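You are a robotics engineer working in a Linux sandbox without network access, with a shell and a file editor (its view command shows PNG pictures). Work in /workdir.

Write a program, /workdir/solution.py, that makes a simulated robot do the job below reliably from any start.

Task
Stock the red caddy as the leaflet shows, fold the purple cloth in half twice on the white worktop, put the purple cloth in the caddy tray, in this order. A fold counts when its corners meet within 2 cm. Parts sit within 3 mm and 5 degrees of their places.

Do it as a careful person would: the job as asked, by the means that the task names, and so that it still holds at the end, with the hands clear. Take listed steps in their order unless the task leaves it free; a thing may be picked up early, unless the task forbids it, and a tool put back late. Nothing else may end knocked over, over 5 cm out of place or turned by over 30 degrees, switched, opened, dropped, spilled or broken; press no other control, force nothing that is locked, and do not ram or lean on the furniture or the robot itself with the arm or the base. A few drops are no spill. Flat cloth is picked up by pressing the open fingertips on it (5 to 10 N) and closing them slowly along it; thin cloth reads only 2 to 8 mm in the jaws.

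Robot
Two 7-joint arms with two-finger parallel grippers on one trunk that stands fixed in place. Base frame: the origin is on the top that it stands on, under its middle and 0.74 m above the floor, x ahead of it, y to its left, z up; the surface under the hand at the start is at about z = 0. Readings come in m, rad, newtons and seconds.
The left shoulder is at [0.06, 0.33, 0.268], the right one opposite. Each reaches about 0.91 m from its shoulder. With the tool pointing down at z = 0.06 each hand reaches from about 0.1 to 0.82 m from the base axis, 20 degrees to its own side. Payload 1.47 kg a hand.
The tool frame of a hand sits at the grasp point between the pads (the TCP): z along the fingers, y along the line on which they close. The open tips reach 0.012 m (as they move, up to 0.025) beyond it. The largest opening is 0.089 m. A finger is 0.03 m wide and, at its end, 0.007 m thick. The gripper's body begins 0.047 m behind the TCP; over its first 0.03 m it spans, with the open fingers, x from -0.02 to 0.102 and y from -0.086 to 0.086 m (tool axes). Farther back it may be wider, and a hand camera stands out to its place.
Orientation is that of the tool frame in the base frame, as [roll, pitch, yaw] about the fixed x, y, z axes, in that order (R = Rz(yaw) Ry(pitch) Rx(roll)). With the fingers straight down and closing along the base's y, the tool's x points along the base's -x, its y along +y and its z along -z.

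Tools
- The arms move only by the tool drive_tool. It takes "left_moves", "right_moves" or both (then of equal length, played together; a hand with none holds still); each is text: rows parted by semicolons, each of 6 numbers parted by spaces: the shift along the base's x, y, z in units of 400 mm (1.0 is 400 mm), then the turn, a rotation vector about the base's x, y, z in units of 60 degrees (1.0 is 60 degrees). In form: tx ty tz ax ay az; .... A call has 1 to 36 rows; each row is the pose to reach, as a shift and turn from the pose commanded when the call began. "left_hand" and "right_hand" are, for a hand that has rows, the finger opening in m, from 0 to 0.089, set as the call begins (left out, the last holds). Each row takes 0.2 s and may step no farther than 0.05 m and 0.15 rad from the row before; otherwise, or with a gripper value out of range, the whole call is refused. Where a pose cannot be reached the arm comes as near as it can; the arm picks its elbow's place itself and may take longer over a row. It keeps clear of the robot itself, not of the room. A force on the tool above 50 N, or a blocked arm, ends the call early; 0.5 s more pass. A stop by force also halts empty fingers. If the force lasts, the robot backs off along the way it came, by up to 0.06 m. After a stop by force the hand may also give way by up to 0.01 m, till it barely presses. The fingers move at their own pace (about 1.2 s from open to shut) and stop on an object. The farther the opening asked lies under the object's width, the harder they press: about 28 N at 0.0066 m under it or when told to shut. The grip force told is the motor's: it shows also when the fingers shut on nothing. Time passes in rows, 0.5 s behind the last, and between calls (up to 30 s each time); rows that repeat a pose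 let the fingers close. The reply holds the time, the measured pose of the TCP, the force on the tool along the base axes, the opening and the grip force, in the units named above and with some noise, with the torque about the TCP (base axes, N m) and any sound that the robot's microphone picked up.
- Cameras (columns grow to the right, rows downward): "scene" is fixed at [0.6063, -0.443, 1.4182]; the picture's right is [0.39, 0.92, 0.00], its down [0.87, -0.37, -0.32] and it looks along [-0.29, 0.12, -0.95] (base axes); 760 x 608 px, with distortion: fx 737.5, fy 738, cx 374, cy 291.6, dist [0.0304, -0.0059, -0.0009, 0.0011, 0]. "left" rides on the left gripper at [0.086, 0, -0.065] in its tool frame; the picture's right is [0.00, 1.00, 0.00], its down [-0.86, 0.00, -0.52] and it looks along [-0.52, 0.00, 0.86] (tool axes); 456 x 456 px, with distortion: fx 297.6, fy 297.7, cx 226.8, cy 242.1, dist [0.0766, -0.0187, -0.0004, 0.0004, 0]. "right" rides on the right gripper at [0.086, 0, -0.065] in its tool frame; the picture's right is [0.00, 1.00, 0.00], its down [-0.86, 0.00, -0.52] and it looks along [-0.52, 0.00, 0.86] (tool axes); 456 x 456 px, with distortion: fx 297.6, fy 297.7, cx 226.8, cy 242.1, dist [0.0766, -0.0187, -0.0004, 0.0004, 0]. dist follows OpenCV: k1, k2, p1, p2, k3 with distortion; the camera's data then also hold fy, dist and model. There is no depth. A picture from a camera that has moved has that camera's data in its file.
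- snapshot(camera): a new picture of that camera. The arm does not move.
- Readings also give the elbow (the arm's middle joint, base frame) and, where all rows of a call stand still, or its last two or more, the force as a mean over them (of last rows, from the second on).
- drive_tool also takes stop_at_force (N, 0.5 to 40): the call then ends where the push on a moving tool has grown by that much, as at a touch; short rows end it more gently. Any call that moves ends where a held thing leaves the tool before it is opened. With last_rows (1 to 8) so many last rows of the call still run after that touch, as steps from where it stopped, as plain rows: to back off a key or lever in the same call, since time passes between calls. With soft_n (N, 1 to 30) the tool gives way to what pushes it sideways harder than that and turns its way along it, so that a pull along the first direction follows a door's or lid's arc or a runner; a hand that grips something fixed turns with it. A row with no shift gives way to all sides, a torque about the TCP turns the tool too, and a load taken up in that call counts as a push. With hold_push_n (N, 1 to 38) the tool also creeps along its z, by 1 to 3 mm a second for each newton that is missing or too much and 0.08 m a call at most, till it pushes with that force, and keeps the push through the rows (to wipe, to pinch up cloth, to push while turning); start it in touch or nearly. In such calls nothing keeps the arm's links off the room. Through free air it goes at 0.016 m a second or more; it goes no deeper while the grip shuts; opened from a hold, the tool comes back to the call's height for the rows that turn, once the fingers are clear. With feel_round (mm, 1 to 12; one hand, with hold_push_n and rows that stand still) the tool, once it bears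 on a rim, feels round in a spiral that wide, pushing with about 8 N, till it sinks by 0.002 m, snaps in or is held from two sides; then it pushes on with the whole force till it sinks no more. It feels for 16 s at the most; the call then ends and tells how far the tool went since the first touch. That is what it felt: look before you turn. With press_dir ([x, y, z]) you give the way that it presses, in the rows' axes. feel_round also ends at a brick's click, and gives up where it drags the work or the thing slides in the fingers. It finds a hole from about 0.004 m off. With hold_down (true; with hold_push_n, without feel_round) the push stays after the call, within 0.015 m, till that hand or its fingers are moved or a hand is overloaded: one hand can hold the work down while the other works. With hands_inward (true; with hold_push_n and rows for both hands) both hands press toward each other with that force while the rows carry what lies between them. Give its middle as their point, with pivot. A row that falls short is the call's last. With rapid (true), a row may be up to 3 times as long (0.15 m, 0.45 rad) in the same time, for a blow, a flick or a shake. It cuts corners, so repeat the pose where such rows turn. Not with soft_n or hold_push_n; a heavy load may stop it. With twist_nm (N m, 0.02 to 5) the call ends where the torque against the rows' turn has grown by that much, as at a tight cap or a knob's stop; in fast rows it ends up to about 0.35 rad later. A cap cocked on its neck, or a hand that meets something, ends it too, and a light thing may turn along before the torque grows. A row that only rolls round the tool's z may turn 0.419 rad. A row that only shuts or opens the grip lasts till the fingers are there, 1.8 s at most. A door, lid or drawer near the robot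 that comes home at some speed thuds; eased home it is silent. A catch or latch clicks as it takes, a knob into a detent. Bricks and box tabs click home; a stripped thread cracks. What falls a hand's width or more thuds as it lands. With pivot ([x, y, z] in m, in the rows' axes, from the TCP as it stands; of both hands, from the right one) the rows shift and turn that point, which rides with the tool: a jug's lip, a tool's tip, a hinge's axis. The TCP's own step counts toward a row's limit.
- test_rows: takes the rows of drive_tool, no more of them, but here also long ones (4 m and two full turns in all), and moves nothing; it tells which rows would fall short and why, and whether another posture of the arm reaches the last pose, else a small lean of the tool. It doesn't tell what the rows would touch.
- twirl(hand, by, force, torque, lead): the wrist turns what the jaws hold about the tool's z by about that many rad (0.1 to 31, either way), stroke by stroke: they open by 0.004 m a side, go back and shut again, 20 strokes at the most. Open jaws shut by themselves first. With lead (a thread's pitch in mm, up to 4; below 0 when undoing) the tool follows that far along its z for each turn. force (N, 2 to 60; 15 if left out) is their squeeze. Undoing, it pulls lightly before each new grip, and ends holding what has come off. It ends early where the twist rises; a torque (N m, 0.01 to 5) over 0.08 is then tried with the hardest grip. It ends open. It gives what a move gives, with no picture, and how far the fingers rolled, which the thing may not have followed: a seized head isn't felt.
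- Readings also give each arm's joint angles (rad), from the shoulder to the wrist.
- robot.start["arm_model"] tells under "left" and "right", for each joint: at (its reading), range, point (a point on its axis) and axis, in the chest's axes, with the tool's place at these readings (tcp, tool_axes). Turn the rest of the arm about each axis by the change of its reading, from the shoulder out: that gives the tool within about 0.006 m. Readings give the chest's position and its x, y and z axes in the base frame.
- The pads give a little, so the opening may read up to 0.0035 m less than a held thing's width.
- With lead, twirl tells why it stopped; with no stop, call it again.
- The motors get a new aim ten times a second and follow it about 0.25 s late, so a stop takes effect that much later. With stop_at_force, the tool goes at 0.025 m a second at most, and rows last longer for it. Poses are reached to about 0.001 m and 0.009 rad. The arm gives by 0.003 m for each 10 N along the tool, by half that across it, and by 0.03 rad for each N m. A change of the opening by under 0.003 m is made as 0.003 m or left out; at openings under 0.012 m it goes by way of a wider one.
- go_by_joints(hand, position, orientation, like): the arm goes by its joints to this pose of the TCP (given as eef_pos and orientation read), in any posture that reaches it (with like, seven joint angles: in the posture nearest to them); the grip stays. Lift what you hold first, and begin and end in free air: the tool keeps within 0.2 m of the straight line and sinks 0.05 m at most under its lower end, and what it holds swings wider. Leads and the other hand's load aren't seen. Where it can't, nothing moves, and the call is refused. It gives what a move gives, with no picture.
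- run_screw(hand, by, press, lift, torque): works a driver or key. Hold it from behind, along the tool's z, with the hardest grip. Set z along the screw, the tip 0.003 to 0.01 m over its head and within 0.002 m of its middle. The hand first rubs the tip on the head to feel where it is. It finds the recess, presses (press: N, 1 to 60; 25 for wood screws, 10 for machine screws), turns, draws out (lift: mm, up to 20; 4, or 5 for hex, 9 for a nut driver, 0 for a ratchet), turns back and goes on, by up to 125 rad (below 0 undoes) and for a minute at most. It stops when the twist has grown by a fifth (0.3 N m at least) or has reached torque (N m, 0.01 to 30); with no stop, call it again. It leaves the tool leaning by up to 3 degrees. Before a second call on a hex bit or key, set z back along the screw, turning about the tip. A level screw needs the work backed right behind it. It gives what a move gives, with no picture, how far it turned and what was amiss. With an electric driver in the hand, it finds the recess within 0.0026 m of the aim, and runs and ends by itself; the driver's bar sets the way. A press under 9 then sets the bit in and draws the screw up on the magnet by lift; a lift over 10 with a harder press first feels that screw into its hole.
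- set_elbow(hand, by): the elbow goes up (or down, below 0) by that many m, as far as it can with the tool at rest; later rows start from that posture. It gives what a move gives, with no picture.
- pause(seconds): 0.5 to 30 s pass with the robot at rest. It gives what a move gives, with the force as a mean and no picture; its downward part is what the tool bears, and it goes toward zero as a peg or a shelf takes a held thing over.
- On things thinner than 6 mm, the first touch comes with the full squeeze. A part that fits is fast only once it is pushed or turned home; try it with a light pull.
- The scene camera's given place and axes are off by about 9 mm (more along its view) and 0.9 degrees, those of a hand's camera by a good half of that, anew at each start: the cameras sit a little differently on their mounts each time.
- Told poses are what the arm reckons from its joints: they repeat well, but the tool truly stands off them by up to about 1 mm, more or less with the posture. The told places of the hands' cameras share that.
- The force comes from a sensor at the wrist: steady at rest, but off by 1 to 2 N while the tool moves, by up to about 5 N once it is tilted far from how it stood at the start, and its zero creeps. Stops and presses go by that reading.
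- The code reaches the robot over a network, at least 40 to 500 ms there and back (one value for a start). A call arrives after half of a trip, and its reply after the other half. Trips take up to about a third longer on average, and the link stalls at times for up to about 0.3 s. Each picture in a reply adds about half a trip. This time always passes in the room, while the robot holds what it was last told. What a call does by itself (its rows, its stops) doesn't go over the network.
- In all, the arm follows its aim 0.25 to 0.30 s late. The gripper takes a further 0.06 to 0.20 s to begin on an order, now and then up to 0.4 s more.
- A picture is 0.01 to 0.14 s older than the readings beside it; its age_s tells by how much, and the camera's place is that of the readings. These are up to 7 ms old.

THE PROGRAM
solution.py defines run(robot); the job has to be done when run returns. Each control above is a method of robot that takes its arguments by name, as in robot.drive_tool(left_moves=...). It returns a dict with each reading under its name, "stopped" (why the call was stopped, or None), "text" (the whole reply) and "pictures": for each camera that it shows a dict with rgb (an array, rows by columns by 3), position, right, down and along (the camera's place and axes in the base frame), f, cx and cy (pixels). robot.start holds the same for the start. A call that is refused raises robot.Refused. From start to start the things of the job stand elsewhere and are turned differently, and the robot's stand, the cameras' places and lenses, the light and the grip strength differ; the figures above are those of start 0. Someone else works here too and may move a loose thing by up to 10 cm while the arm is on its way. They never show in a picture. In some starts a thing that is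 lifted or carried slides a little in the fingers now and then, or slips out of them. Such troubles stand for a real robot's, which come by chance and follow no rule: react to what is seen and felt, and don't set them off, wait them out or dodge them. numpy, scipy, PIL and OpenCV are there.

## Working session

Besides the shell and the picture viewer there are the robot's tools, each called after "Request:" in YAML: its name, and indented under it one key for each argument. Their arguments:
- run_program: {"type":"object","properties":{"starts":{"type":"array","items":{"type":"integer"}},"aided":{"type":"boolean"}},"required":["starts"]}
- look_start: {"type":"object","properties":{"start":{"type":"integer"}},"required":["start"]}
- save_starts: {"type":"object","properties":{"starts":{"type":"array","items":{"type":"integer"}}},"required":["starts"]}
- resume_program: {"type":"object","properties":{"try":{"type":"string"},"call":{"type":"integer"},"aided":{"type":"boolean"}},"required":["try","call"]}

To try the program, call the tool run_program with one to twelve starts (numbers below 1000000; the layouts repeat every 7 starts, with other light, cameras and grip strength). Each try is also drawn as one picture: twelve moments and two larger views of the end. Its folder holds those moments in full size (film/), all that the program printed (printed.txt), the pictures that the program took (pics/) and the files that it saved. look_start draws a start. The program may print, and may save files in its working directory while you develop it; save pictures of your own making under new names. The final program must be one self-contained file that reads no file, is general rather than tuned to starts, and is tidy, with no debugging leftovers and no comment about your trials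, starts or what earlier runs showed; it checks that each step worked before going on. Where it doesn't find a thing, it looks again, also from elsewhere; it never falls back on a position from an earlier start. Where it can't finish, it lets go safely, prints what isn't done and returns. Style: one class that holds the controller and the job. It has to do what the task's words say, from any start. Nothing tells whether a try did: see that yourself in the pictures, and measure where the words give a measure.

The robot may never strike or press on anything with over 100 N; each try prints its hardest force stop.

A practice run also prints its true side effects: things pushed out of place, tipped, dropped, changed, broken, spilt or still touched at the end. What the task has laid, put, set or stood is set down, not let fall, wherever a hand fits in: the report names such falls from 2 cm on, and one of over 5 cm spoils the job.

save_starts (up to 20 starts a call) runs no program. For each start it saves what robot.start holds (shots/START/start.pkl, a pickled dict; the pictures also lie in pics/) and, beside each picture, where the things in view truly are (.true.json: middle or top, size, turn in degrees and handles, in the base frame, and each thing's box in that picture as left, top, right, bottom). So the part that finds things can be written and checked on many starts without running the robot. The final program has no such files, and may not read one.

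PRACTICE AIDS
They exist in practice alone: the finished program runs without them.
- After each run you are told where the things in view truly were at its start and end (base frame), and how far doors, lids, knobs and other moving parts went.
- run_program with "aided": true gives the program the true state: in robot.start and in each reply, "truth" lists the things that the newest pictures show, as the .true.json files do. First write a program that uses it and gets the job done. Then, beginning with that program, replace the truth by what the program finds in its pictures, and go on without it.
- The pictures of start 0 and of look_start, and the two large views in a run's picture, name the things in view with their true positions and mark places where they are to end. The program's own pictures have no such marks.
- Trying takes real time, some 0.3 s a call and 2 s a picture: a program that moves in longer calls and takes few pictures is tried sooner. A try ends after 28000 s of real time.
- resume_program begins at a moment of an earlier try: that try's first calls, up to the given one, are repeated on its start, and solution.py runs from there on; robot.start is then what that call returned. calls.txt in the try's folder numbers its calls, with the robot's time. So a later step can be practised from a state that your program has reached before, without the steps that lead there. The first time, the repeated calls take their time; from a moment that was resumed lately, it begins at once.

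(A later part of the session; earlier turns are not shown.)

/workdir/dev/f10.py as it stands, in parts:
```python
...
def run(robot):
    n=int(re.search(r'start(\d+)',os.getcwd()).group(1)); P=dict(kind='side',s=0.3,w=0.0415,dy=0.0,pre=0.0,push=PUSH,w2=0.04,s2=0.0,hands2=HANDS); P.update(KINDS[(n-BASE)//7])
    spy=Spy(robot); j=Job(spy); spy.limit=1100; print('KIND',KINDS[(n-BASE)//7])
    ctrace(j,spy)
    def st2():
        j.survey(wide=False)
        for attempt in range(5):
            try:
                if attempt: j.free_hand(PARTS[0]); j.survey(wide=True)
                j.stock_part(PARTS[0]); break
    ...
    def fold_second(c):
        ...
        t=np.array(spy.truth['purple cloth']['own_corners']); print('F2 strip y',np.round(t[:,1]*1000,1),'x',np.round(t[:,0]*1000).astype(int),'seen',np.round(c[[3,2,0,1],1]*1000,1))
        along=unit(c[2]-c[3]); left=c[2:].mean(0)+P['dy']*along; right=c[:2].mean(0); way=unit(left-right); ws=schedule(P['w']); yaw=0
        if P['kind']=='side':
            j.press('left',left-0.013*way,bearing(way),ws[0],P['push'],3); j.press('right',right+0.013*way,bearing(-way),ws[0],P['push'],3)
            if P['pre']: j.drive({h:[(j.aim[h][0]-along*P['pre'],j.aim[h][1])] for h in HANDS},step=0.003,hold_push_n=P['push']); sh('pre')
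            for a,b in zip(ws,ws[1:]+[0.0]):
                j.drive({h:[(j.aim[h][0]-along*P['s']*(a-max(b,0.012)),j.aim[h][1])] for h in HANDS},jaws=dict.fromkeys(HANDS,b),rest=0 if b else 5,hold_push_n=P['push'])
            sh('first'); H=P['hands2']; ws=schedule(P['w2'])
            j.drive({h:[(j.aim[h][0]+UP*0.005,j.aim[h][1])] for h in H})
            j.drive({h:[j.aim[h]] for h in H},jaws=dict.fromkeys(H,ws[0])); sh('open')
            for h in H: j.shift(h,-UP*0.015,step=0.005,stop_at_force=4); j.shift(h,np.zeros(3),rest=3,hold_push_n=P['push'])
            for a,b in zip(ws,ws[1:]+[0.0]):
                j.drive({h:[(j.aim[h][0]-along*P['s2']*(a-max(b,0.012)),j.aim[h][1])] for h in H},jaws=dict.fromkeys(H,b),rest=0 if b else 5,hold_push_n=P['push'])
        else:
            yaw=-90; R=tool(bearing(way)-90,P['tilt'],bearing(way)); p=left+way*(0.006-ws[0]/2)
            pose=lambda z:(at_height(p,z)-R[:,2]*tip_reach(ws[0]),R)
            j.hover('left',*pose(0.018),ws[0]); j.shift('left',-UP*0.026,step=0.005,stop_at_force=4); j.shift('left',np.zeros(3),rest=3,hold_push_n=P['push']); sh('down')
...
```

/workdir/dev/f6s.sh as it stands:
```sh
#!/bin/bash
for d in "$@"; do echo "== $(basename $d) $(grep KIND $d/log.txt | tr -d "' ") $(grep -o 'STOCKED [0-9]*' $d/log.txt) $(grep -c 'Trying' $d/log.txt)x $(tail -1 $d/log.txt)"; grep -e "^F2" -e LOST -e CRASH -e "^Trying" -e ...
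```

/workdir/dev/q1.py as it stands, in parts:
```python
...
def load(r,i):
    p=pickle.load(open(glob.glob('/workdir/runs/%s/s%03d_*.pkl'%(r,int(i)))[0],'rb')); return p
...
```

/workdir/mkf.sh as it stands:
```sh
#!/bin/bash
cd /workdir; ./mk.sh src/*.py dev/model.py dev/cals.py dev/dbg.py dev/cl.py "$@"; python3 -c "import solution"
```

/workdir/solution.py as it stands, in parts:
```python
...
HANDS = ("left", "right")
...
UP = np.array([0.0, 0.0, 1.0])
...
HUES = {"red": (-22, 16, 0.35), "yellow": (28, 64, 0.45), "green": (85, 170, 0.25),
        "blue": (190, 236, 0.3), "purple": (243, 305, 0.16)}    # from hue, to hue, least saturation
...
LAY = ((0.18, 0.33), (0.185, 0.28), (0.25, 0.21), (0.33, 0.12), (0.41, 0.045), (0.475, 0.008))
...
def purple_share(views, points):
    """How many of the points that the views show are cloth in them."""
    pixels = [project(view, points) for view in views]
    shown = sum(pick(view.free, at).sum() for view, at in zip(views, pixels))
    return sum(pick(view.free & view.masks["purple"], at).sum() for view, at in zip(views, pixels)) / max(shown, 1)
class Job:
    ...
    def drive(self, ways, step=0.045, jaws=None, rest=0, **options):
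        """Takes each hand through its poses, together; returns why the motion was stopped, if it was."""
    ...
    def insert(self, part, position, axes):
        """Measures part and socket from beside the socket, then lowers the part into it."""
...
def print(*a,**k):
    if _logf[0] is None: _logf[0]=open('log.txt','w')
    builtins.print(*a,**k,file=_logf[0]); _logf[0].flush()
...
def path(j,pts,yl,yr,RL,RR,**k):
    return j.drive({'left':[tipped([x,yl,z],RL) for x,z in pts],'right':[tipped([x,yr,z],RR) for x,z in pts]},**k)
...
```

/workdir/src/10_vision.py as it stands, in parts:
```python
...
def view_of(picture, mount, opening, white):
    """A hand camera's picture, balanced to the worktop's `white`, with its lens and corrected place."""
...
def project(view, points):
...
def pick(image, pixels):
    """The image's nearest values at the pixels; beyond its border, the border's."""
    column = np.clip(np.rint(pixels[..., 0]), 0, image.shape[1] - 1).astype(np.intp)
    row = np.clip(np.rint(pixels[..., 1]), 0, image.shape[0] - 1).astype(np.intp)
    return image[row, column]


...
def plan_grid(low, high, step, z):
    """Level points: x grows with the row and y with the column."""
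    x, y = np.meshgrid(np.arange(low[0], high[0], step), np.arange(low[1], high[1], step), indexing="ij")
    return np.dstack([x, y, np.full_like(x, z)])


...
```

View /workdir/v/a.png

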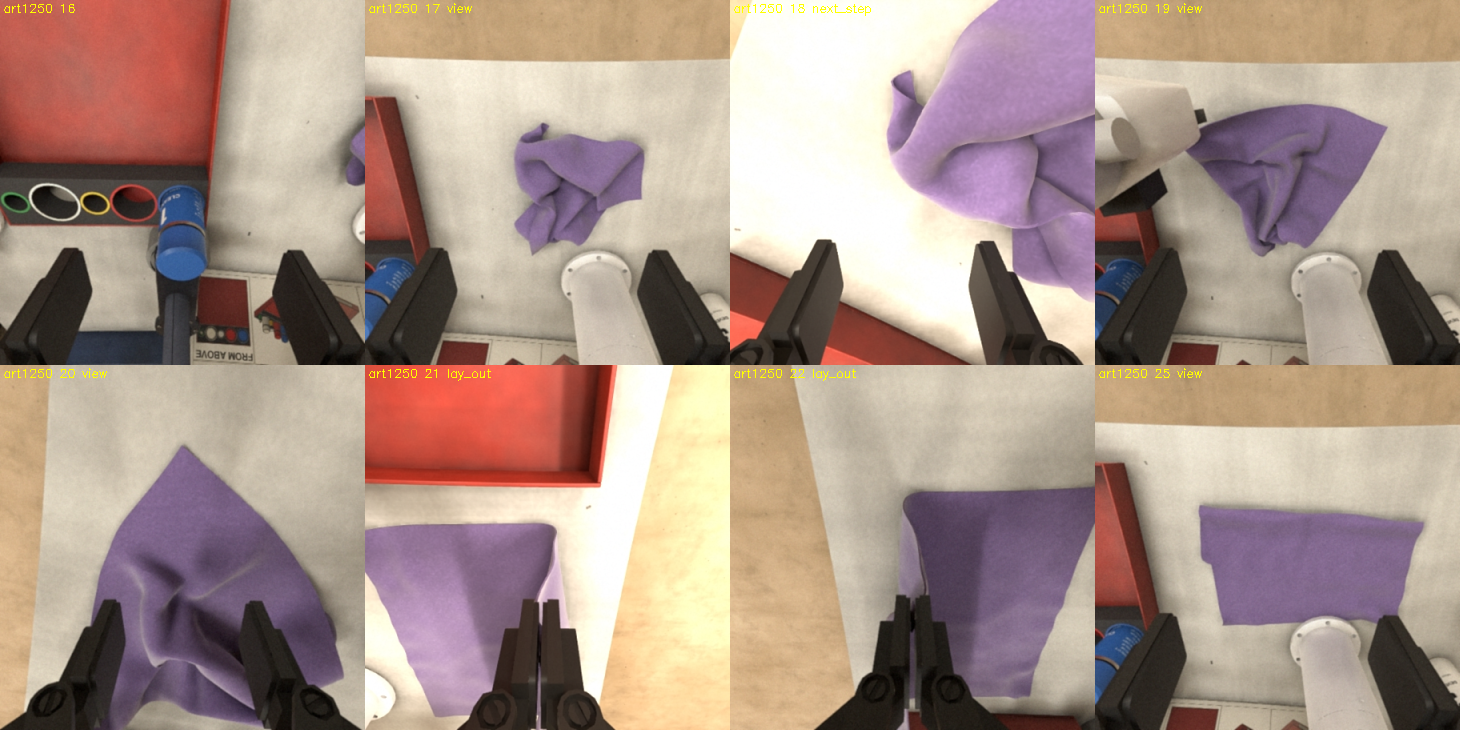

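```bash
cd /workdir; sed -n 1,110p src/10_vision.py; cat > dev/t20.py <<'EOF'
import sys,glob,pickle; sys.path.insert(0,'/workdir')
from solution import *
def vw(f):
    p=pickle.load(open(f,'rb')); h=p['hand']; e=p['extra']; return view_of(p,e['mount'][h],p['state'][h+'_width'],e['white'][h]),p
res=[]
for d in sorted(glob.glob('/workdir/runs/09[0-9]_*')):
    fs=[f for f in sorted(glob.glob(d+'/s*.pkl'))[-24:] if pickle.load(open(f,'rb'))['tag']=='lay_out'][:2]
    if len(fs)<2: continue
    vs=[vw(f) for f in fs]; st=vs[0][1]['state']; y=(st['left_eef_pos'][1]+st['right_eef_pos'][1])/2
    laid=plan_grid((LAY[2][0]-0.055,y-0.13),(LAY[2][0]-0.01,y+0.12),0.005,0.002)
    res.append((round(purple_share([v for v,_ in vs],laid),3),d[-8:]))
    if '1250' in d:
        ims=[]
        for v,p in vs:
            im=np.array(p['rgb'])[...,::-1].copy(); px=project(v,laid).reshape(-1,2)
            for a in px:
                if pick(v.free,a[None])[0]: cv2.circle(im,tuple(int(k) for k in a),1,(0,255,0) if pick(v.masks['purple'],a[None])[0] else (0,0,255),-1)
            ims+= [im,np.dstack([np.uint8(v.masks['purple'])*255]*3)]
        cv2.imwrite('/workdir/v/a.png',np.hstack(ims))
print(sorted(res))
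EOF
python3 dev/t20.py
```

```text
# ---------------------------------------------------------------- pictures

def view_of(picture, mount, opening, white):
    """A hand camera's picture, balanced to the worktop's `white`, with its lens and corrected place."""
    told_axes = Rotation.from_matrix(np.column_stack([picture[k] for k in ("right", "down", "along")])).as_matrix()
    view = SimpleNamespace(
        rgb=np.asarray(picture["rgb"], np.float32) / np.float32(white),
        focal=np.array([picture["f"], picture["fy"]]), middle=np.array([picture["cx"], picture["cy"]]),
        dist=np.array(picture["dist"], float), told=(np.array(picture["position"], float), told_axes))
    remount(view, mount)
    covered = np.zeros(view.rgb.shape[:2], np.uint8)
    for low, high in hand_boxes(opening)[:6]:
        corners = np.stack(np.meshgrid(*zip(low, high)), -1).reshape(-1, 3)
        pixels = project(view, view.told[0] + (corners - CAMERA_AT) @ CAMERA_AXES.T @ told_axes.T)
        cv2.fillConvexPoly(covered, cv2.convexHull(pixels.astype(np.int32)), 1)
    view.free = cv2.dilate(covered, np.ones((11, 11), np.uint8)) == 0
    view.free[[0, 1, -2, -1], :] = view.free[:, [0, 1, -2, -1]] = False
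    hue, tint, light = cv2.split(cv2.cvtColor(cv2.GaussianBlur(view.rgb, (0, 0), 0.8), cv2.COLOR_RGB2HSV))
    view.masks = {name: ((hue - low) % 360 < high - low) & (tint > least) & (light > 0.1)
                  for name, (low, high, least) in HUES.items()}
    view.masks["black"] = (light < 0.42) & (tint < 0.45)
    view.masks["white"] = (light > 0.4) & (tint < 0.3) & ~view.masks["purple"]
    return view


def remount(view, mount):
    """Sets a view's camera off its told place by `mount`: a shift and a turn in the camera's axes."""
    view.eye = view.told[0] + view.told[1] @ mount[:3]
    view.axes = view.told[1] @ turn(mount[3:])


def project(view, points):
    ahead = (points - view.eye) @ view.axes
    depth = np.maximum(ahead[..., 2], 1e-3)
    x, y = np.clip(ahead[..., 0] / depth, -9, 9), np.clip(ahead[..., 1] / depth, -9, 9)
    k1, k2, p1, p2 = view.dist[:4]
    square = np.minimum(x * x + y * y, 1.6)
    gain = 1 + k1 * square + k2 * square ** 2
    return np.stack([x * gain + 2 * p1 * x * y + p2 * (square + 2 * x * x),
                     y * gain + 2 * p2 * x * y + p1 * (square + 2 * y * y)], -1) * view.focal + view.middle


def pick(image, pixels):
    """The image's nearest values at the pixels; beyond its border, the border's."""
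    column = np.clip(np.rint(pixels[..., 0]), 0, image.shape[1] - 1).astype(np.intp)
    row = np.clip(np.rint(pixels[..., 1]), 0, image.shape[0] - 1).astype(np.intp)
    return image[row, column]


def sample(image, pixels):
    """The image's interpolated values at a two-dimensional array of pixels."""
    return cv2.remap(np.asarray(image, np.float32), pixels.astype(np.float32), None, cv2.INTER_LINEAR,
                     borderMode=cv2.BORDER_REPLICATE)


def plan_grid(low, high, step, z):
    """Level points: x grows with the row and y with the column."""
    x, y = np.meshgrid(np.arange(low[0], high[0], step), np.arange(low[1], high[1], step), indexing="ij")
    return np.dstack([x, y, np.full_like(x, z)])


def white_of(view):
    """The colour of the bare worktop in a view that shows enough of it."""
    pixels = project(view, plan_grid((0.0, -0.8), (0.38, 0.38), 0.01, 0.0))
    colours = pick(view.rgb, pixels)[pick(view.free, pixels)]
    plain = colours[colours.min(1) > 0.62 * colours.max(1)]
    return np.median(plain[plain.sum(1) >= np.percentile(plain.sum(1), 50)], axis=0)


def peak(curves):
    """Where each row is highest, to a fraction of a step, and how high."""
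    best = np.clip(curves.argmax(1), 1, curves.shape[1] - 2)
    before, top, after = (curves[np.arange(len(curves)), best + k] for k in (-1, 0, 1))
    return best + np.clip(0.5 * (before - after) / np.minimum(before - 2 * top + after, -1e-9), -1, 1), top


def across(view, points, tangents):
    """The pixels of points on curves, and the curves' normals in the picture."""
    pixels = project(view, points)
    along = unit(project(view, points + 1e-3 * tangents) - pixels)
    return pixels, np.stack([along[..., 1], -along[..., 0]], -1)


# ---------------------------------------------------------------- the caddy

def rough_caddy(view):
    """(x, y, yaw) of the caddy from its red tray beside its dark row of sockets, or None."""
    step = 0.006
    grid = plan_grid((-0.2, -0.6), (0.6, 0.6), step, 0.025)
    pixels = project(view, grid)
    red, dark, white = (np.float32(pick(view.masks[name] & view.free, pixels)) for name in ("red", "black", "white"))
    offsets = plan_grid((-0.3, -0.3), (0.301, 0.301), step, 0.0)
    best = (0.0, None)
    for yaw in range(-180, 180, 4):
        x, y = offsets @ heading(yaw), np.abs(offsets @ heading(yaw + 90))
        tray = np.float32((x > TRAY[0]) & (x < TRAY[1]) & (y < TRAY[3]))
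        row = np.float32((np.abs(x) < TRAY[0]) & (y < TRAY[3]))
        score = sum(cv2.filter2D(image, -1, kernel, borderType=cv2.BORDER_CONSTANT)
                    for image, kernel in ((red - white, tray), (dark - white - red / 2, row))) / tray.sum()
        at = np.unravel_index(score.argmax(), score.shape)
        if score[at] > best[0]:
            best = (score[at], np.r_[grid[at][:2], yaw])
    return best[1] if best[0] > 0.5 else None


def rim_points(caddy, parts, out=0.0):
    """Points on the sockets' rims (or `out` beyond them), except where neighbouring rims touch."""
    angles = np.radians([a for a in range(0, 360, 6) if abs(a % 180 - 90) > 22])
    return np.concatenate([on_caddy(caddy, np.multiply.outer(np.cos(angles), part.ring + out),
                                    part.seat + np.multiply.outer(np.sin(angles), part.ring + out), RIM_Z)
```

View /workdir/v/a.png

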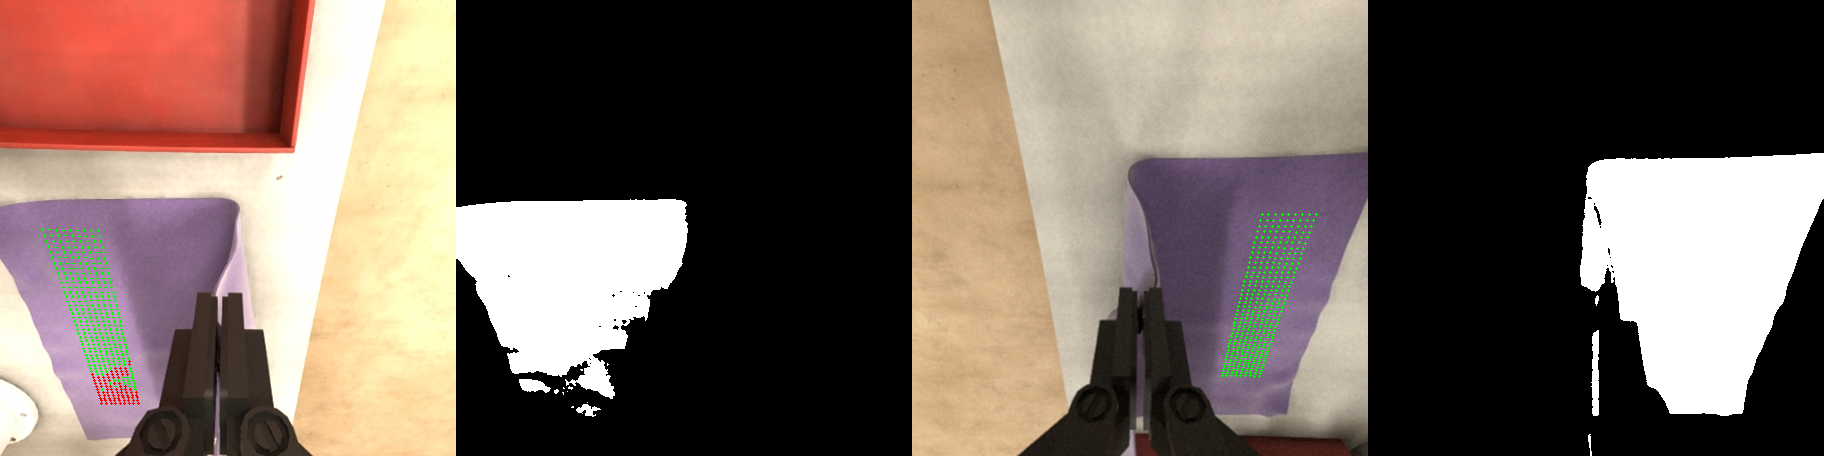

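```bash
cd /workdir; python3 - <<'EOF'
p='src/10_vision.py'; s=open(p).read()
s=s.replace("""    view.masks["black"] =""","""    low, high, least = HUES["purple"]
    glaring = (hue > low) & (hue < high + 15) & (tint > least / 2) & (light > 0.6)
    view.masks["purple"] |= cv2.erode(np.uint8(glaring), np.ones((5, 5), np.uint8)) > 0
    view.masks["black"] =""")
open(p,'w').write(s)
EOF
cat > dev/p11.py <<'EOF'
BASE=1257
KINDS=[dict(w2=0.052),dict(w2=0.056),dict(w2=0.06),dict(w2=0.064),dict(w2=0.07),dict(w2=0.056,dy2=-0.002),dict(w2=0.06,dy2=-0.002),dict(w2=0.064,dy2=-0.002),
dict(w2=0.052,dy2=-0.002),dict(w2=0.056,s=0.0),dict(w2=0.06,w=0.036,s=0.0),dict(w2=0.056,quick=1)]
EOF
python3 - <<'EOF'
s=open('/workdir/dev/f10.py').read()
s=s.replace("w2=0.04,s2=0.0,hands2=HANDS)","w2=0.04,s2=0.0,hands2=HANDS,dy2=0.0,quick=0)")
s=s.replace("j.drive({h:[(j.aim[h][0]+UP*0.005,j.aim[h][1])] for h in H})","j.drive({h:[(j.aim[h][0]+UP*0.006+along*P['dy2'],j.aim[h][1])] for h in H})\n            if P['quick']: ws=[ws[0],0.044,0.03,0.016]")
open('/workdir/dev/f11.py','w').write(s)
EOF
./mkf.sh dev/p11.py dev/f11.py; python3 dev/t20.py; cat > dev/t21.py <<'EOF'
import sys,glob,pickle; sys.path.insert(0,'/workdir')
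from solution import *
worst=[]
for f in glob.glob('/workdir/runs/09[045]_*/s*.pkl'):
    p=pickle.load(open(f,'rb')); h=p['hand']; e=p['extra']
    if h=='scene' or not e or e['white'][h][0]==200: continue
    v=view_of(p,e['mount'][h],p['state'][h+'_width'],e['white'][h])
    hue,tint,light=cv2.split(cv2.cvtColor(cv2.GaussianBlur(v.rgb,(0,0),0.8),cv2.COLOR_RGB2HSV))
    strong=(hue>243)&(hue<305)&(tint>0.16)&(light>0.1); add=v.masks['purple']&~strong
    worst.append((int(add.sum()),f,add))
worst.sort(key=lambda w:-w[0]); print(len(worst),[w[0] for w in worst[:40]])
ims=[]
for n,f,add in worst[:24:2]:
    im=np.array(pickle.load(open(f,'rb'))['rgb'])[...,::-1].copy(); im[add]=(0,255,0); ims.append(cv2.resize(im,(260,260)))
cv2.imwrite('/workdir/v/a.png',np.vstack([np.hstack(ims[:6]),np.hstack(ims[6:])]))
EOF
python3 dev/t21.py; python3 -c "print([1257+7*k for k in range(12)], 1257%7)"
```

```text
[1257, 1264, 1271, 1278, 1285, 1292, 1299, 1306, 1313, 1320, 1327, 1334] 4
```

View /workdir/v/a.png

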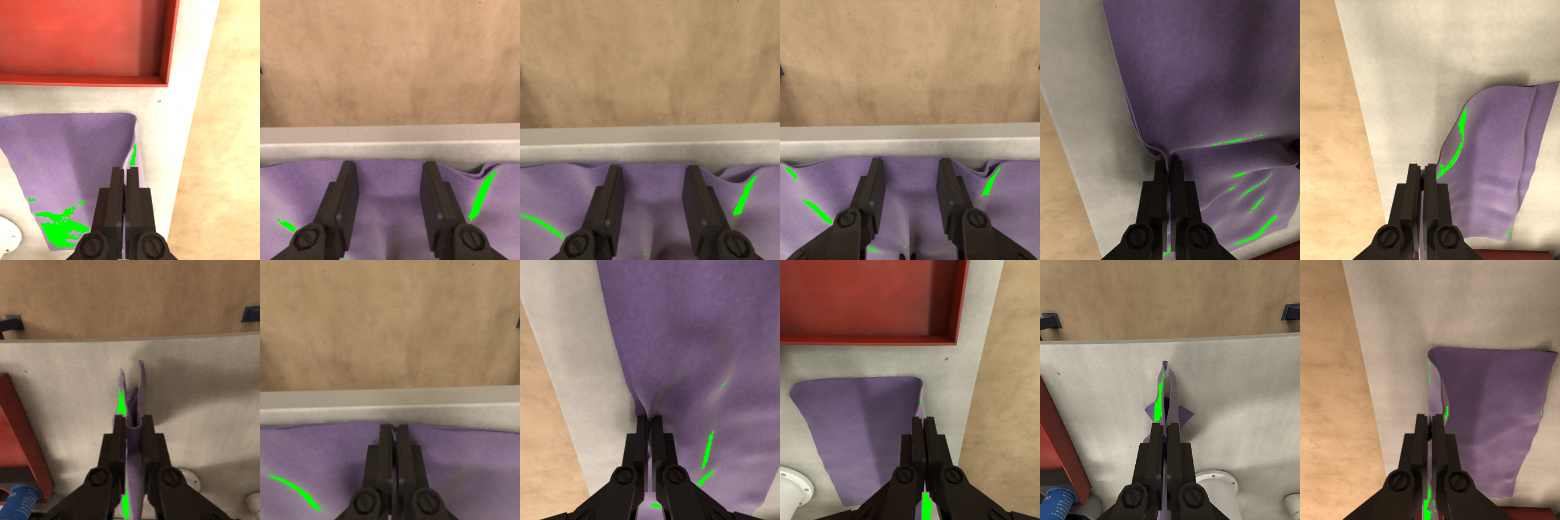

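Request:
run_program:
  starts: [1257,1264,1271,1278,1285,1292,1299,1306,1313,1320,1327,1334]
  aided: true

```text
start 1257: the program ran to its end; ended at 319 s after 175 calls; force stops 0; side effects: wiping cloth is still touched; picture: runs/096_start1257/film.png
truly, at the start (base frame, m): cleaner can middle [0.342, -0.459, 0.067], turned 99.0 degrees; dye can middle [0.081, -0.7, 0.067], turned 114.0 degrees; developer can middle [0.011, -0.541, 0.067], turned 148.0 degrees; pocket lamp middle [0.145, -0.571, 0.052], turned 84.0 degrees; marking crayon middle [0.195, -0.607, 0.043], turned 69.0 degrees; purple cloth middle [0.227, -0.266, 0.019], its own corners [[0.198, -0.319, 0.001], [0.143, -0.22, 0.001], [0.334, -0.243, 0.001], [0.223, -0.389, 0.002]], 28% lying open; white worktop top [0.044, -0.24, 0.0], turned 90.0 degrees; caddy tray top [0.255, 0.095, 0.004], turned 90.0 degrees; clipboard middle [-0.148, -0.73, 0.009], turned 94.0 degrees; red caddy middle [0.217, 0.095, 0.021], turned 90.0 degrees
truly, at the end (base frame, m): cleaner can middle [0.107, -0.003, 0.071], turned 142.0 degrees; dye can middle [0.081, -0.7, 0.067], turned 114.0 degrees; developer can middle [0.011, -0.541, 0.067], turned 148.0 degrees; pocket lamp middle [0.145, -0.571, 0.052], turned 84.0 degrees; marking crayon middle [0.195, -0.607, 0.043], turned 69.0 degrees; purple cloth middle [0.306, -0.234, 0.006], its own corners [[0.389, -0.306, 0.007], [0.381, -0.303, 0.001], [0.386, -0.294, 0.001], [0.388, -0.304, 0.008]], 24% lying open; white worktop top [0.044, -0.24, 0.0], turned 90.0 degrees; caddy tray top [0.255, 0.095, 0.004], turned 90.0 degrees; red caddy middle [0.217, 0.095, 0.021], turned 90.0 degrees; leaflet middle [-0.191, -0.223,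 0.133], turned 84.0 degrees

start 1264: the program ran to its end; ended at 327 s after 182 calls; force stops 0; side effects: none; picture: runs/096_start1264/film.png
truly, at the start (base frame, m): cleaner can middle [0.342, -0.459, 0.067], turned 99.0 degrees; dye can middle [0.081, -0.7, 0.067], turned 114.0 degrees; developer can middle [0.011, -0.541, 0.067], turned 148.0 degrees; pocket lamp middle [0.145, -0.571, 0.052], turned 84.0 degrees; marking crayon middle [0.195, -0.607, 0.043], turned 69.0 degrees; purple cloth middle [0.227, -0.266, 0.019], its own corners [[0.198, -0.319, 0.001], [0.143, -0.22, 0.001], [0.334, -0.242, 0.001], [0.223, -0.389, 0.002]], 28% lying open; white worktop top [0.044, -0.24, 0.0], turned 90.0 degrees; caddy tray top [0.254, 0.095, 0.004], turned 90.0 degrees; clipboard middle [-0.148, -0.73, 0.009], turned 94.0 degrees; red caddy middle [0.217, 0.095, 0.021], turned 90.0 degrees
truly, at the end (base frame, m): cleaner can middle [0.108, -0.002, 0.071], turned 142.0 degrees; dye can middle [0.081, -0.7, 0.067], turned 114.0 degrees; developer can middle [0.011, -0.541, 0.067], turned 148.0 degrees; pocket lamp middle [0.145, -0.571, 0.052], turned 84.0 degrees; marking crayon middle [0.195, -0.607, 0.043], turned 69.0 degrees; purple cloth middle [0.303, -0.23, 0.004], its own corners [[0.388, -0.305, 0.001], [0.369, -0.303, 0.001], [0.374, -0.299, 0.001], [0.389, -0.3, 0.003]], 27% lying open; white worktop top [0.044, -0.24, 0.0], turned 90.0 degrees; caddy tray top [0.254, 0.095, 0.004], turned 90.0 degrees; red caddy middle [0.217, 0.095, 0.021], turned 90.0 degrees

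start 1271: the program ran to its end; ended at 351 s after 185 calls; force stops 0; side effects: none; picture: runs/096_start1271/film.png
truly, at the start (base frame, m): cleaner can middle [0.342, -0.459, 0.067], turned 99.0 degrees; dye can middle [0.081, -0.7, 0.067], turned 114.0 degrees; developer can middle [0.011, -0.541, 0.067], turned 148.0 degrees; pocket lamp middle [0.145, -0.571, 0.052], turned 84.0 degrees; marking crayon middle [0.195, -0.607, 0.043], turned 69.0 degrees; purple cloth middle [0.227, -0.266, 0.019], its own corners [[0.198, -0.319, 0.001], [0.143, -0.22, 0.001], [0.334, -0.243, 0.001], [0.223, -0.389, 0.002]], 28% lying open; white worktop top [0.044, -0.24, 0.0], turned 90.0 degrees; caddy tray top [0.255, 0.095, 0.004], turned 90.0 degrees; red caddy middle [0.217, 0.095, 0.021], turned 90.0 degrees; clipboard middle [-0.148, -0.73, 0.009], turned 94.0 degrees
truly, at the end (base frame, m): cleaner can middle [0.108, -0.002, 0.071], turned 141.0 degrees; dye can middle [0.081, -0.7, 0.067], turned 114.0 degrees; developer can middle [0.011, -0.541, 0.067], turned 148.0 degrees; pocket lamp middle [0.145, -0.571, 0.052], turned 84.0 degrees; marking crayon middle [0.195, -0.607, 0.043], turned 69.0 degrees; purple cloth middle [0.302, -0.228, 0.003], its own corners [[0.374, -0.306, 0.006], [0.378, -0.301, 0.001], [0.385, -0.293, 0.001], [0.373, -0.305, 0.008]], 27% lying open; white worktop top [0.044, -0.24, 0.0], turned 90.0 degrees; caddy tray top [0.255, 0.095, 0.004], turned 90.0 degrees; red caddy middle [0.217, 0.095, 0.021], turned 90.0 degrees

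start 1278: the program ran to its end; ended at 332 s after 173 calls; force stops 0; side effects: wiping cloth is still touched; picture: runs/096_start1278/film.png
truly, at the start (base frame, m): cleaner can middle [0.342, -0.459, 0.067], turned 99.0 degrees; dye can middle [0.081, -0.7, 0.067], turned 114.0 degrees; developer can middle [0.011, -0.541, 0.067], turned 148.0 degrees; pocket lamp middle [0.145, -0.571, 0.052], turned 84.0 degrees; marking crayon middle [0.195, -0.607, 0.043], turned 69.0 degrees; purple cloth middle [0.227, -0.266, 0.019], its own corners [[0.198, -0.319, 0.001], [0.143, -0.22, 0.001], [0.334, -0.242, 0.001], [0.223, -0.389, 0.002]], 28% lying open; white worktop top [0.044, -0.24, 0.0], turned 90.0 degrees; caddy tray top [0.254, 0.095, 0.004], turned 90.0 degrees; clipboard middle [-0.148, -0.73, 0.009], turned 94.0 degrees; red caddy middle [0.217, 0.095, 0.021], turned 90.0 degrees
truly, at the end (base frame, m): cleaner can middle [0.108, -0.003, 0.071], turned 142.0 degrees; marking crayon middle [0.195, -0.607, 0.043], turned 69.0 degrees; purple cloth middle [0.322, -0.242, 0.005], its own corners [[0.382, -0.379, 0.001], [0.397, -0.122, 0.005], [0.4, -0.116, 0.007], [0.385, -0.372, 0.002]], 41% lying open; white worktop top [0.044, -0.24, 0.0], turned 90.0 degrees; caddy tray top [0.255, 0.095, 0.004], turned 90.0 degrees; red caddy middle [0.217, 0.095, 0.021], turned 90.0 degrees; leaflet middle [-0.191, -0.223, 0.133], turned 84.0 degrees

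start 1285: the program ran to its end; ended at 407 s after 184 calls; force stops 0; side effects: wiping cloth is still touched; picture: runs/096_start1285/film.png
truly, at the start (base frame, m): cleaner can middle [0.342, -0.459, 0.067], turned 99.0 degrees; dye can middle [0.081, -0.7, 0.067], turned 114.0 degrees; developer can middle [0.011, -0.541, 0.067], turned 148.0 degrees; pocket lamp middle [0.145, -0.571, 0.052], turned 84.0 degrees; marking crayon middle [0.195, -0.607, 0.043], turned 69.0 degrees; purple cloth middle [0.227, -0.266, 0.019], its own corners [[0.198, -0.319, 0.001], [0.143, -0.22, 0.001], [0.334, -0.242, 0.001], [0.223, -0.389, 0.002]], 28% lying open; white worktop top [0.044, -0.24, 0.0], turned 90.0 degrees; caddy tray top [0.254, 0.095, 0.004], turned 90.0 degrees; clipboard middle [-0.148, -0.73, 0.009], turned 94.0 degrees; red caddy middle [0.217, 0.095, 0.021], turned 90.0 degrees
truly, at the end (base frame, m): cleaner can middle [0.109, -0.003, 0.071], turned 73.0 degrees; dye can middle [0.081, -0.7, 0.067], turned 114.0 degrees; developer can middle [0.011, -0.541, 0.067], turned 148.0 degrees; pocket lamp middle [0.145, -0.571, 0.052], turned 84.0 degrees; purple cloth middle [0.325, -0.243, 0.002], its own corners [[0.394, -0.392, 0.001], [0.403, -0.107, 0.007], [0.405, -0.104, 0.011], [0.393, -0.388, 0.003]], 46% lying open; white worktop top [0.044, -0.24, 0.0], turned 90.0 degrees; caddy tray top [0.254, 0.095, 0.004], turned 90.0 degrees; red caddy middle [0.217, 0.095, 0.021], turned 90.0 degrees

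start 1292: the program ran to its end; ended at 330 s after 190 calls; force stops 0; side effects: none; picture: runs/096_start1292/film.png
truly, at the start (base frame, m): cleaner can middle [0.342, -0.459, 0.067], turned 99.0 degrees; dye can middle [0.081, -0.7, 0.067], turned 114.0 degrees; developer can middle [0.011, -0.541, 0.067], turned 148.0 degrees; pocket lamp middle [0.145, -0.571, 0.052], turned 84.0 degrees; marking crayon middle [0.195, -0.607, 0.043], turned 69.0 degrees; purple cloth middle [0.227, -0.266, 0.019], its own corners [[0.198, -0.319, 0.001], [0.143, -0.22, 0.001], [0.334, -0.243, 0.001], [0.223, -0.389, 0.002]], 28% lying open; white worktop top [0.044, -0.24, 0.0], turned 90.0 degrees; caddy tray top [0.255, 0.095, 0.004], turned 90.0 degrees; clipboard middle [-0.148, -0.73, 0.009], turned 94.0 degrees; red caddy middle [0.217, 0.095, 0.021], turned 90.0 degrees
truly, at the end (base frame, m): cleaner can middle [0.107, -0.003, 0.071], turned 137.0 degrees; dye can middle [0.081, -0.7, 0.067], turned 114.0 degrees; developer can middle [0.011, -0.541, 0.067], turned 148.0 degrees; pocket lamp middle [0.145, -0.571, 0.052], turned 84.0 degrees; marking crayon middle [0.195, -0.607, 0.043], turned 69.0 degrees; purple cloth middle [0.31, -0.232, 0.004], its own corners [[0.393, -0.303, 0.003], [0.383, -0.303, 0.001], [0.39, -0.294, 0.001], [0.393, -0.3, 0.005]], 26% lying open; white worktop top [0.044, -0.24, 0.0], turned 90.0 degrees; caddy tray top [0.255, 0.095, 0.004], turned 90.0 degrees; red caddy middle [0.217, 0.095, 0.021], turned 90.0 degrees

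start 1299: the program ran to its end; ended at 341 s after 184 calls; force stops 0; side effects: none; picture: runs/096_start1299/film.png
truly, at the start (base frame, m): cleaner can middle [0.342, -0.459, 0.067], turned 99.0 degrees; dye can middle [0.081, -0.7, 0.067], turned 114.0 degrees; developer can middle [0.011, -0.541, 0.067], turned 148.0 degrees; pocket lamp middle [0.145, -0.571, 0.052], turned 84.0 degrees; marking crayon middle [0.195, -0.607, 0.043], turned 69.0 degrees; purple cloth middle [0.227, -0.266, 0.019], its own corners [[0.198, -0.319, 0.001], [0.143, -0.22, 0.001], [0.334, -0.242, 0.001], [0.223, -0.389, 0.002]], 28% lying open; white worktop top [0.044, -0.24, 0.0], turned 90.0 degrees; caddy tray top [0.254, 0.095, 0.004], turned 90.0 degrees; red caddy middle [0.217, 0.095, 0.021], turned 90.0 degrees; clipboard middle [-0.148, -0.73, 0.009], turned 94.0 degrees
truly, at the end (base frame, m): cleaner can middle [0.108, -0.003, 0.071], turned 142.0 degrees; dye can middle [0.081, -0.7, 0.067], turned 114.0 degrees; developer can middle [0.011, -0.541, 0.067], turned 148.0 degrees; pocket lamp middle [0.145, -0.571, 0.052], turned 84.0 degrees; marking crayon middle [0.195, -0.607, 0.043], turned 69.0 degrees; purple cloth middle [0.304, -0.229, 0.004], its own corners [[0.382, -0.306, 0.005], [0.375, -0.303, 0.001], [0.389, -0.283, 0.001], [0.383, -0.304, 0.007]], 27% lying open; white worktop top [0.044, -0.24, 0.0], turned 90.0 degrees; caddy tray top [0.254, 0.095, 0.004], turned 90.0 degrees; red caddy middle [0.217, 0.095, 0.021], turned 90.0 degrees

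start 1306: the program ran to its end; ended at 337 s after 183 calls; force stops 0; side effects: none; picture: runs/096_start1306/film.png
truly, at the start (base frame, m): cleaner can middle [0.342, -0.459, 0.067], turned 99.0 degrees; dye can middle [0.081, -0.7, 0.067], turned 114.0 degrees; developer can middle [0.011, -0.541, 0.067], turned 148.0 degrees; pocket lamp middle [0.145, -0.571, 0.052], turned 84.0 degrees; marking crayon middle [0.195, -0.607, 0.043], turned 69.0 degrees; purple cloth middle [0.227, -0.266, 0.019], its own corners [[0.198, -0.319, 0.001], [0.143, -0.22, 0.001], [0.334, -0.243, 0.001], [0.223, -0.389, 0.002]], 28% lying open; white worktop top [0.044, -0.24, 0.0], turned 90.0 degrees; caddy tray top [0.255, 0.095, 0.004], turned 90.0 degrees; clipboard middle [-0.148, -0.73, 0.009], turned 94.0 degrees; red caddy middle [0.217, 0.095, 0.021], turned 90.0 degrees
truly, at the end (base frame, m): cleaner can middle [0.108, -0.003, 0.071], turned 141.0 degrees; developer can middle [0.011, -0.541, 0.067], turned 148.0 degrees; purple cloth middle [0.305, -0.22, 0.004], its own corners [[0.377, -0.306, 0.005], [0.377, -0.292, 0.001], [0.383, -0.284, 0.001], [0.384, -0.289, 0.008]], 26% lying open; white worktop top [0.044, -0.24, 0.0], turned 90.0 degrees; red caddy middle [0.217, 0.095, 0.021], turned 90.0 degrees

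start 1313: the program ran to its end; ended at 444 s after 221 calls; force stops 0; side effects: wiping cloth is still touched; picture: runs/096_start1313/film.png
truly, at the start (base frame, m): cleaner can middle [0.342, -0.459, 0.067], turned 99.0 degrees; dye can middle [0.081, -0.7, 0.067], turned 114.0 degrees; developer can middle [0.011, -0.541, 0.067], turned 148.0 degrees; pocket lamp middle [0.145, -0.571, 0.052], turned 84.0 degrees; marking crayon middle [0.195, -0.607, 0.043], turned 69.0 degrees; purple cloth middle [0.227, -0.266, 0.019], its own corners [[0.198, -0.319, 0.001], [0.143, -0.22, 0.001], [0.334, -0.242, 0.001], [0.223, -0.389, 0.002]], 28% lying open; white worktop top [0.044, -0.24, 0.0], turned 90.0 degrees; caddy tray top [0.254, 0.095, 0.004], turned 90.0 degrees; clipboard middle [-0.148, -0.73, 0.009], turned 94.0 degrees; red caddy middle [0.217, 0.095, 0.021], turned 90.0 degrees
truly, at the end (base frame, m): cleaner can middle [0.108, 0.002, 0.071], turned 87.0 degrees; dye can middle [0.081, -0.7, 0.067], turned 114.0 degrees; developer can middle [0.011, -0.541, 0.067], turned 148.0 degrees; pocket lamp middle [0.145, -0.571, 0.052], turned 84.0 degrees; marking crayon middle [0.195, -0.607, 0.043], turned 69.0 degrees; purple cloth middle [0.326, -0.243, 0.002], its own corners [[0.392, -0.393, 0.001], [0.405, -0.108, 0.006], [0.409, -0.104, 0.01], [0.394, -0.388, 0.002]], 47% lying open; white worktop top [0.044, -0.24, 0.0], turned 90.0 degrees; caddy tray top [0.255, 0.098, 0.004], turned 90.0 degrees; red caddy middle [0.218, 0.099, 0.021], turned 90.0 degrees

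start 1320: the program ran to its end; ended at 346 s after 174 calls; force stops 0; side effects: wiping cloth is still touched; picture: runs/096_start1320/film.png
truly, at the start (base frame, m): cleaner can middle [0.342, -0.459, 0.067], turned 99.0 degrees; dye can middle [0.081, -0.7, 0.067], turned 114.0 degrees; developer can middle [0.011, -0.541, 0.067], turned 148.0 degrees; pocket lamp middle [0.145, -0.571, 0.052], turned 84.0 degrees; marking crayon middle [0.195, -0.607, 0.043], turned 69.0 degrees; purple cloth middle [0.227, -0.266, 0.019], its own corners [[0.198, -0.319, 0.001], [0.143, -0.22, 0.001], [0.334, -0.242, 0.001], [0.223, -0.389, 0.002]], 28% lying open; white worktop top [0.044, -0.24, 0.0], turned 90.0 degrees; caddy tray top [0.254, 0.095, 0.004], turned 90.0 degrees; clipboard middle [-0.148, -0.73, 0.009], turned 94.0 degrees; red caddy middle [0.217, 0.095, 0.021], turned 90.0 degrees
truly, at the end (base frame, m): cleaner can middle [0.108, -0.003, 0.071], turned 143.0 degrees; dye can middle [0.081, -0.7, 0.067], turned 114.0 degrees; developer can middle [0.011, -0.541, 0.067], turned 148.0 degrees; purple cloth middle [0.326, -0.233, 0.109], its own corners [[0.402, -0.243, 0.031], [0.395, -0.233, 0.036], [0.398, -0.231, 0.038], [0.399, -0.244, 0.033]], 6% lying open; white worktop top [0.044, -0.24, 0.0], turned 90.0 degrees; caddy tray top [0.254, 0.095, 0.004], turned 90.0 degrees; red caddy middle [0.217, 0.095, 0.021], turned 90.0 degrees; leaflet middle [-0.191, -0.223, 0.133], turned 84.0 degrees

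start 1327: the program ran to its end; ended at 365 s after 178 calls; force stops 0; side effects: wiping cloth is still touched; picture: runs/096_start1327/film.png
truly, at the start (base frame, m): cleaner can middle [0.342, -0.459, 0.067], turned 99.0 degrees; dye can middle [0.081, -0.7, 0.067], turned 114.0 degrees; developer can middle [0.011, -0.541, 0.067], turned 148.0 degrees; pocket lamp middle [0.145, -0.571, 0.052], turned 84.0 degrees; marking crayon middle [0.195, -0.607, 0.043], turned 69.0 degrees; purple cloth middle [0.227, -0.266, 0.019], its own corners [[0.198, -0.319, 0.001], [0.143, -0.22, 0.001], [0.334, -0.243, 0.001], [0.223, -0.389, 0.002]], 28% lying open; white worktop top [0.044, -0.24, 0.0], turned 90.0 degrees; caddy tray top [0.255, 0.095, 0.004], turned 90.0 degrees; clipboard middle [-0.148, -0.73, 0.009], turned 94.0 degrees; red caddy middle [0.217, 0.095, 0.021], turned 90.0 degrees
truly, at the end (base frame, m): cleaner can middle [0.107, -0.003, 0.071], turned 142.0 degrees; developer can middle [0.011, -0.541, 0.067], turned 148.0 degrees; marking crayon middle [0.195, -0.607, 0.043], turned 69.0 degrees; purple cloth middle [0.305, -0.23, 0.007], its own corners [[0.386, -0.306, 0.003], [0.374, -0.301, 0.001], [0.378, -0.295, 0.001], [0.386, -0.303, 0.005]], 23% lying open; white worktop top [0.044, -0.24, 0.0], turned 90.0 degrees; caddy tray top [0.255, 0.095, 0.004], turned 90.0 degrees; red caddy middle [0.217, 0.095, 0.021], turned 90.0 degrees; leaflet middle [-0.191, -0.223, 0.133], turned 84.0 degrees

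start 1334: the program ran to its end; ended at 345 s after 171 calls; force stops 0; side effects: wiping cloth is still touched; picture: runs/096_start1334/film.png
truly, at the start (base frame, m): cleaner can middle [0.342, -0.459, 0.067], turned 99.0 degrees; dye can middle [0.081, -0.7, 0.067], turned 114.0 degrees; developer can middle [0.011, -0.541, 0.067], turned 148.0 degrees; pocket lamp middle [0.145, -0.571, 0.052], turned 84.0 degrees; marking crayon middle [0.195, -0.607, 0.043], turned 69.0 degrees; purple cloth middle [0.227, -0.266, 0.019], its own corners [[0.198, -0.319, 0.001], [0.143, -0.22, 0.001], [0.334, -0.243, 0.001], [0.223, -0.389, 0.002]], 28% lying open; white worktop top [0.044, -0.24, 0.0], turned 90.0 degrees; caddy tray top [0.255, 0.095, 0.004], turned 90.0 degrees; clipboard middle [-0.148, -0.73, 0.009], turned 94.0 degrees; red caddy middle [0.217, 0.095, 0.021], turned 90.0 degrees
truly, at the end (base frame, m): cleaner can middle [0.108, -0.003, 0.071], turned 142.0 degrees; dye can middle [0.081, -0.7, 0.067], turned 114.0 degrees; developer can middle [0.011, -0.541, 0.067], turned 148.0 degrees; pocket lamp middle [0.145, -0.571, 0.052], turned 84.0 degrees; purple cloth middle [0.32, -0.359, 0.102], its own corners [[0.397, -0.364, 0.024], [0.374, -0.355, 0.016], [0.386, -0.356, 0.026], [0.407, -0.361, 0.047]], 6% lying open; white worktop top [0.044, -0.24, 0.0], turned 90.0 degrees; caddy tray top [0.255, 0.095, 0.004], turned 90.0 degrees
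```

```bash
cd /workdir; dev/f6s.sh runs/096_* | grep -v -e strip -e " open " | cut -c1-105; python3 - <<'EOF'
import pickle,cv2,numpy as np,glob
rows=[]
for d in sorted(glob.glob('runs/096_*')):
    ims={}
    for f in sorted(glob.glob(d+'/s*_left.pkl')):
        p=pickle.load(open(f,'rb'))
        if p['tag'] not in ('first','open','shut','hang'): continue
        im=np.ascontiguousarray(np.array(p['rgb'])[...,::-1])[180:340,140:320]
        im=cv2.resize(np.uint8(np.clip(im.astype(float)*1.4,0,255)),None,fx=1.1,fy=1.1,interpolation=cv2.INTER_CUBIC); cv2.putText(im,d[-4:]+p['tag'],(3,12),0,0.45,(0,0,255),1); ims[p['tag']]=im
    rows.append(np.hstack([ims.get(k,np.zeros((176,198,3),np.uint8)) for k in ('first','open','shut','hang')]))
cv2.imwrite('v/a.png',np.vstack([np.hstack(rows[i:i+2]) for i in range(0,len(rows),2)]))
EOF
```

```text
== 096_start1257 KIND{w2:0.052} STOCKED 80 0x real 1110
  s25 first w 4.3 3.6 y [-390 -106 -102 -387] x [394 403 406 395] z [2 5 7 3] max 288
  s27 shut w 4.7 3.6 y [-379 -124 -120 -377] x [392 406 408 393] z [2 5 7 3] max 260
  s28 hang w 4.7 3.6 y [-254 -243 -240 -256] x [398 394 397 399] z [32 36 38 34] max 17
== 096_start1264 KIND{w2:0.056} STOCKED 77 0x real 1072
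  s25 first w 5.3 3.6 y [-390 -104 -100 -384] x [393 401 404 394] z [1 4 7 3] max 290
  s27 shut w 5.3 3.6 y [-381 -124 -119 -375] x [386 397 400 387] z [1 5 7 3] max 262
  s28 hang w 5.3 3.6 y [-256 -246 -245 -257] x [395 379 384 394] z [30 35 35 35] max 20
  end y [-305 -303 -299 -300] x [388 369 374 389] z [1 1 1 3] max 20
== 096_start1271 KIND{w2:0.06} STOCKED 83 0x real 1021
  s25 first w 3.1 2.8 y [-392 -110 -106 -386] x [390 398 400 393] z [ 1  7 11  2] max 286
  s27 shut w 4.5 3.6 y [-379 -124 -120 -373] x [380 397 398 383] z [ 1  6 11  2] max 260
  s28 hang w 4.5 3.6 y [-249 -242 -237 -250] x [384 391 394 384] z [33 36 39 36] max 17
  end y [-306 -301 -293 -305] x [374 378 385 373] z [6 1 1 8] max 18
== 096_start1278 KIND{w2:0.064} STOCKED 85 0x real 1101
  s25 first w 2.4 4.4 y [-392 -106 -101 -385] x [393 403 406 395] z [1 4 7 2] max 291
  s27 shut w 5.1 4.4 y [-379 -122 -117 -372] x [382 397 400 385] z [1 5 7 2] max 263
== 096_start1285 KIND{w2:0.07} STOCKED 156 0x real 1116
== 096_start1292 KIND{w2:0.056,dy2:-0.002} STOCKED 86 0x real 1073
  s26 first w 2.7 3.6 y [-395 -111 -107 -389] x [389 403 404 393] z [ 1  6 12  2] max 289
  s28 shut w 4.4 3.6 y [-384 -126 -122 -378] x [384 400 401 387] z [ 1  6 11  2] max 263
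  s29 hang w 4.4 3.6 y [-253 -244 -242 -254] x [398 393 397 397] z [31 35 35 36] max 12
  end y [-303 -303 -294 -300] x [393 383 390 393] z [3 1 1 5] max 11
== 096_start1299 KIND{w2:0.06,dy2:-0.002} STOCKED 82 0x real 1040
  s25 first w 4.8 4.5 y [-391 -106 -103 -387] x [392 405 408 394] z [1 5 7 2] max 289
  s27 shut w 5.1 6.4 y [-382 -130 -132 -378] x [386 404 409 389] z [1 5 8 2] max 253
  s28 hang w 5.1 5.1 y [-259 -247 -249 -260] x [392 385 400 393] z [31 35 48 35] max 21
  end y [-306 -303 -283 -304] x [382 375 389 383] z [5 1 1 7] max 24
== 096_start1306 KIND{w2:0.064,dy2:-0.002} STOCKED 86 0x real 1021
  s25 first w 6.3 3.6 y [-392 -106 -102 -384] x [392 402 405 396] z [1 5 7 3] max 290
  s27 shut w 4.0 4.0 y [-374 -136 -132 -365] x [388 402 404 393] z [1 5 7 2] max 243
  s28 hang w 4.0 4.0 y [-254 -245 -246 -253] x [386 392 397 398] z [32 49 52 52] max 24
  end y [-306 -292 -284 -289] x [377 377 383 384] z [5 1 1 8] max 23
== 096_start1313 KIND{w2:0.052,dy2:-0.002} STOCKED 236 0x real 1102
== 096_start1320 KIND{w2:0.056,s:0.0} STOCKED 85 0x real 1101
  s25 first w 4.8 3.6 y [-383  -97  -94 -381] x [392 399 402 393] z [1 5 8 3] max 289
  s27 shut w 4.8 3.6 y [-371 -112 -109 -368] x [388 398 401 389] z [1 6 8 3] max 262
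  s28 hang w 4.8 3.6 y [-243 -233 -232 -244] x [402 395 398 399] z [31 36 38 33] max 14
== 096_start1327 KIND{w2:0.06,w:0.036,s:0.0} STOCKED 87 0x real 1132
  s25 first w 3.8 3.5 y [-381  -97  -93 -376] x [394 398 400 396] z [ 1  6 10  2] max 288
  s27 shut w 4.5 4.8 y [-370 -114 -109 -365] x [384 393 395 387] z [ 1  8 11  3] max 261
  s28 hang w 4.5 4.5 y [-241 -229 -227 -242] x [392 381 386 392] z [30 36 37 36] max 17
== 096_start1334 KIND{w2:0.056,quick:1} STOCKED 90 0x real 1115
  s25 first w 3.2 3.5 y [-391 -106 -102 -385] x [394 402 404 397] z [1 5 7 2] max 289
  s27 shut w 4.5 3.5 y [-376 -119 -117 -366] x [392 398 401 397] z [1 5 8 2] max 259
  s28 hang w 4.5 3.5 y [-247 -236 -236 -244] x [401 384 394 408] z [32 30 37 50] max 32
```

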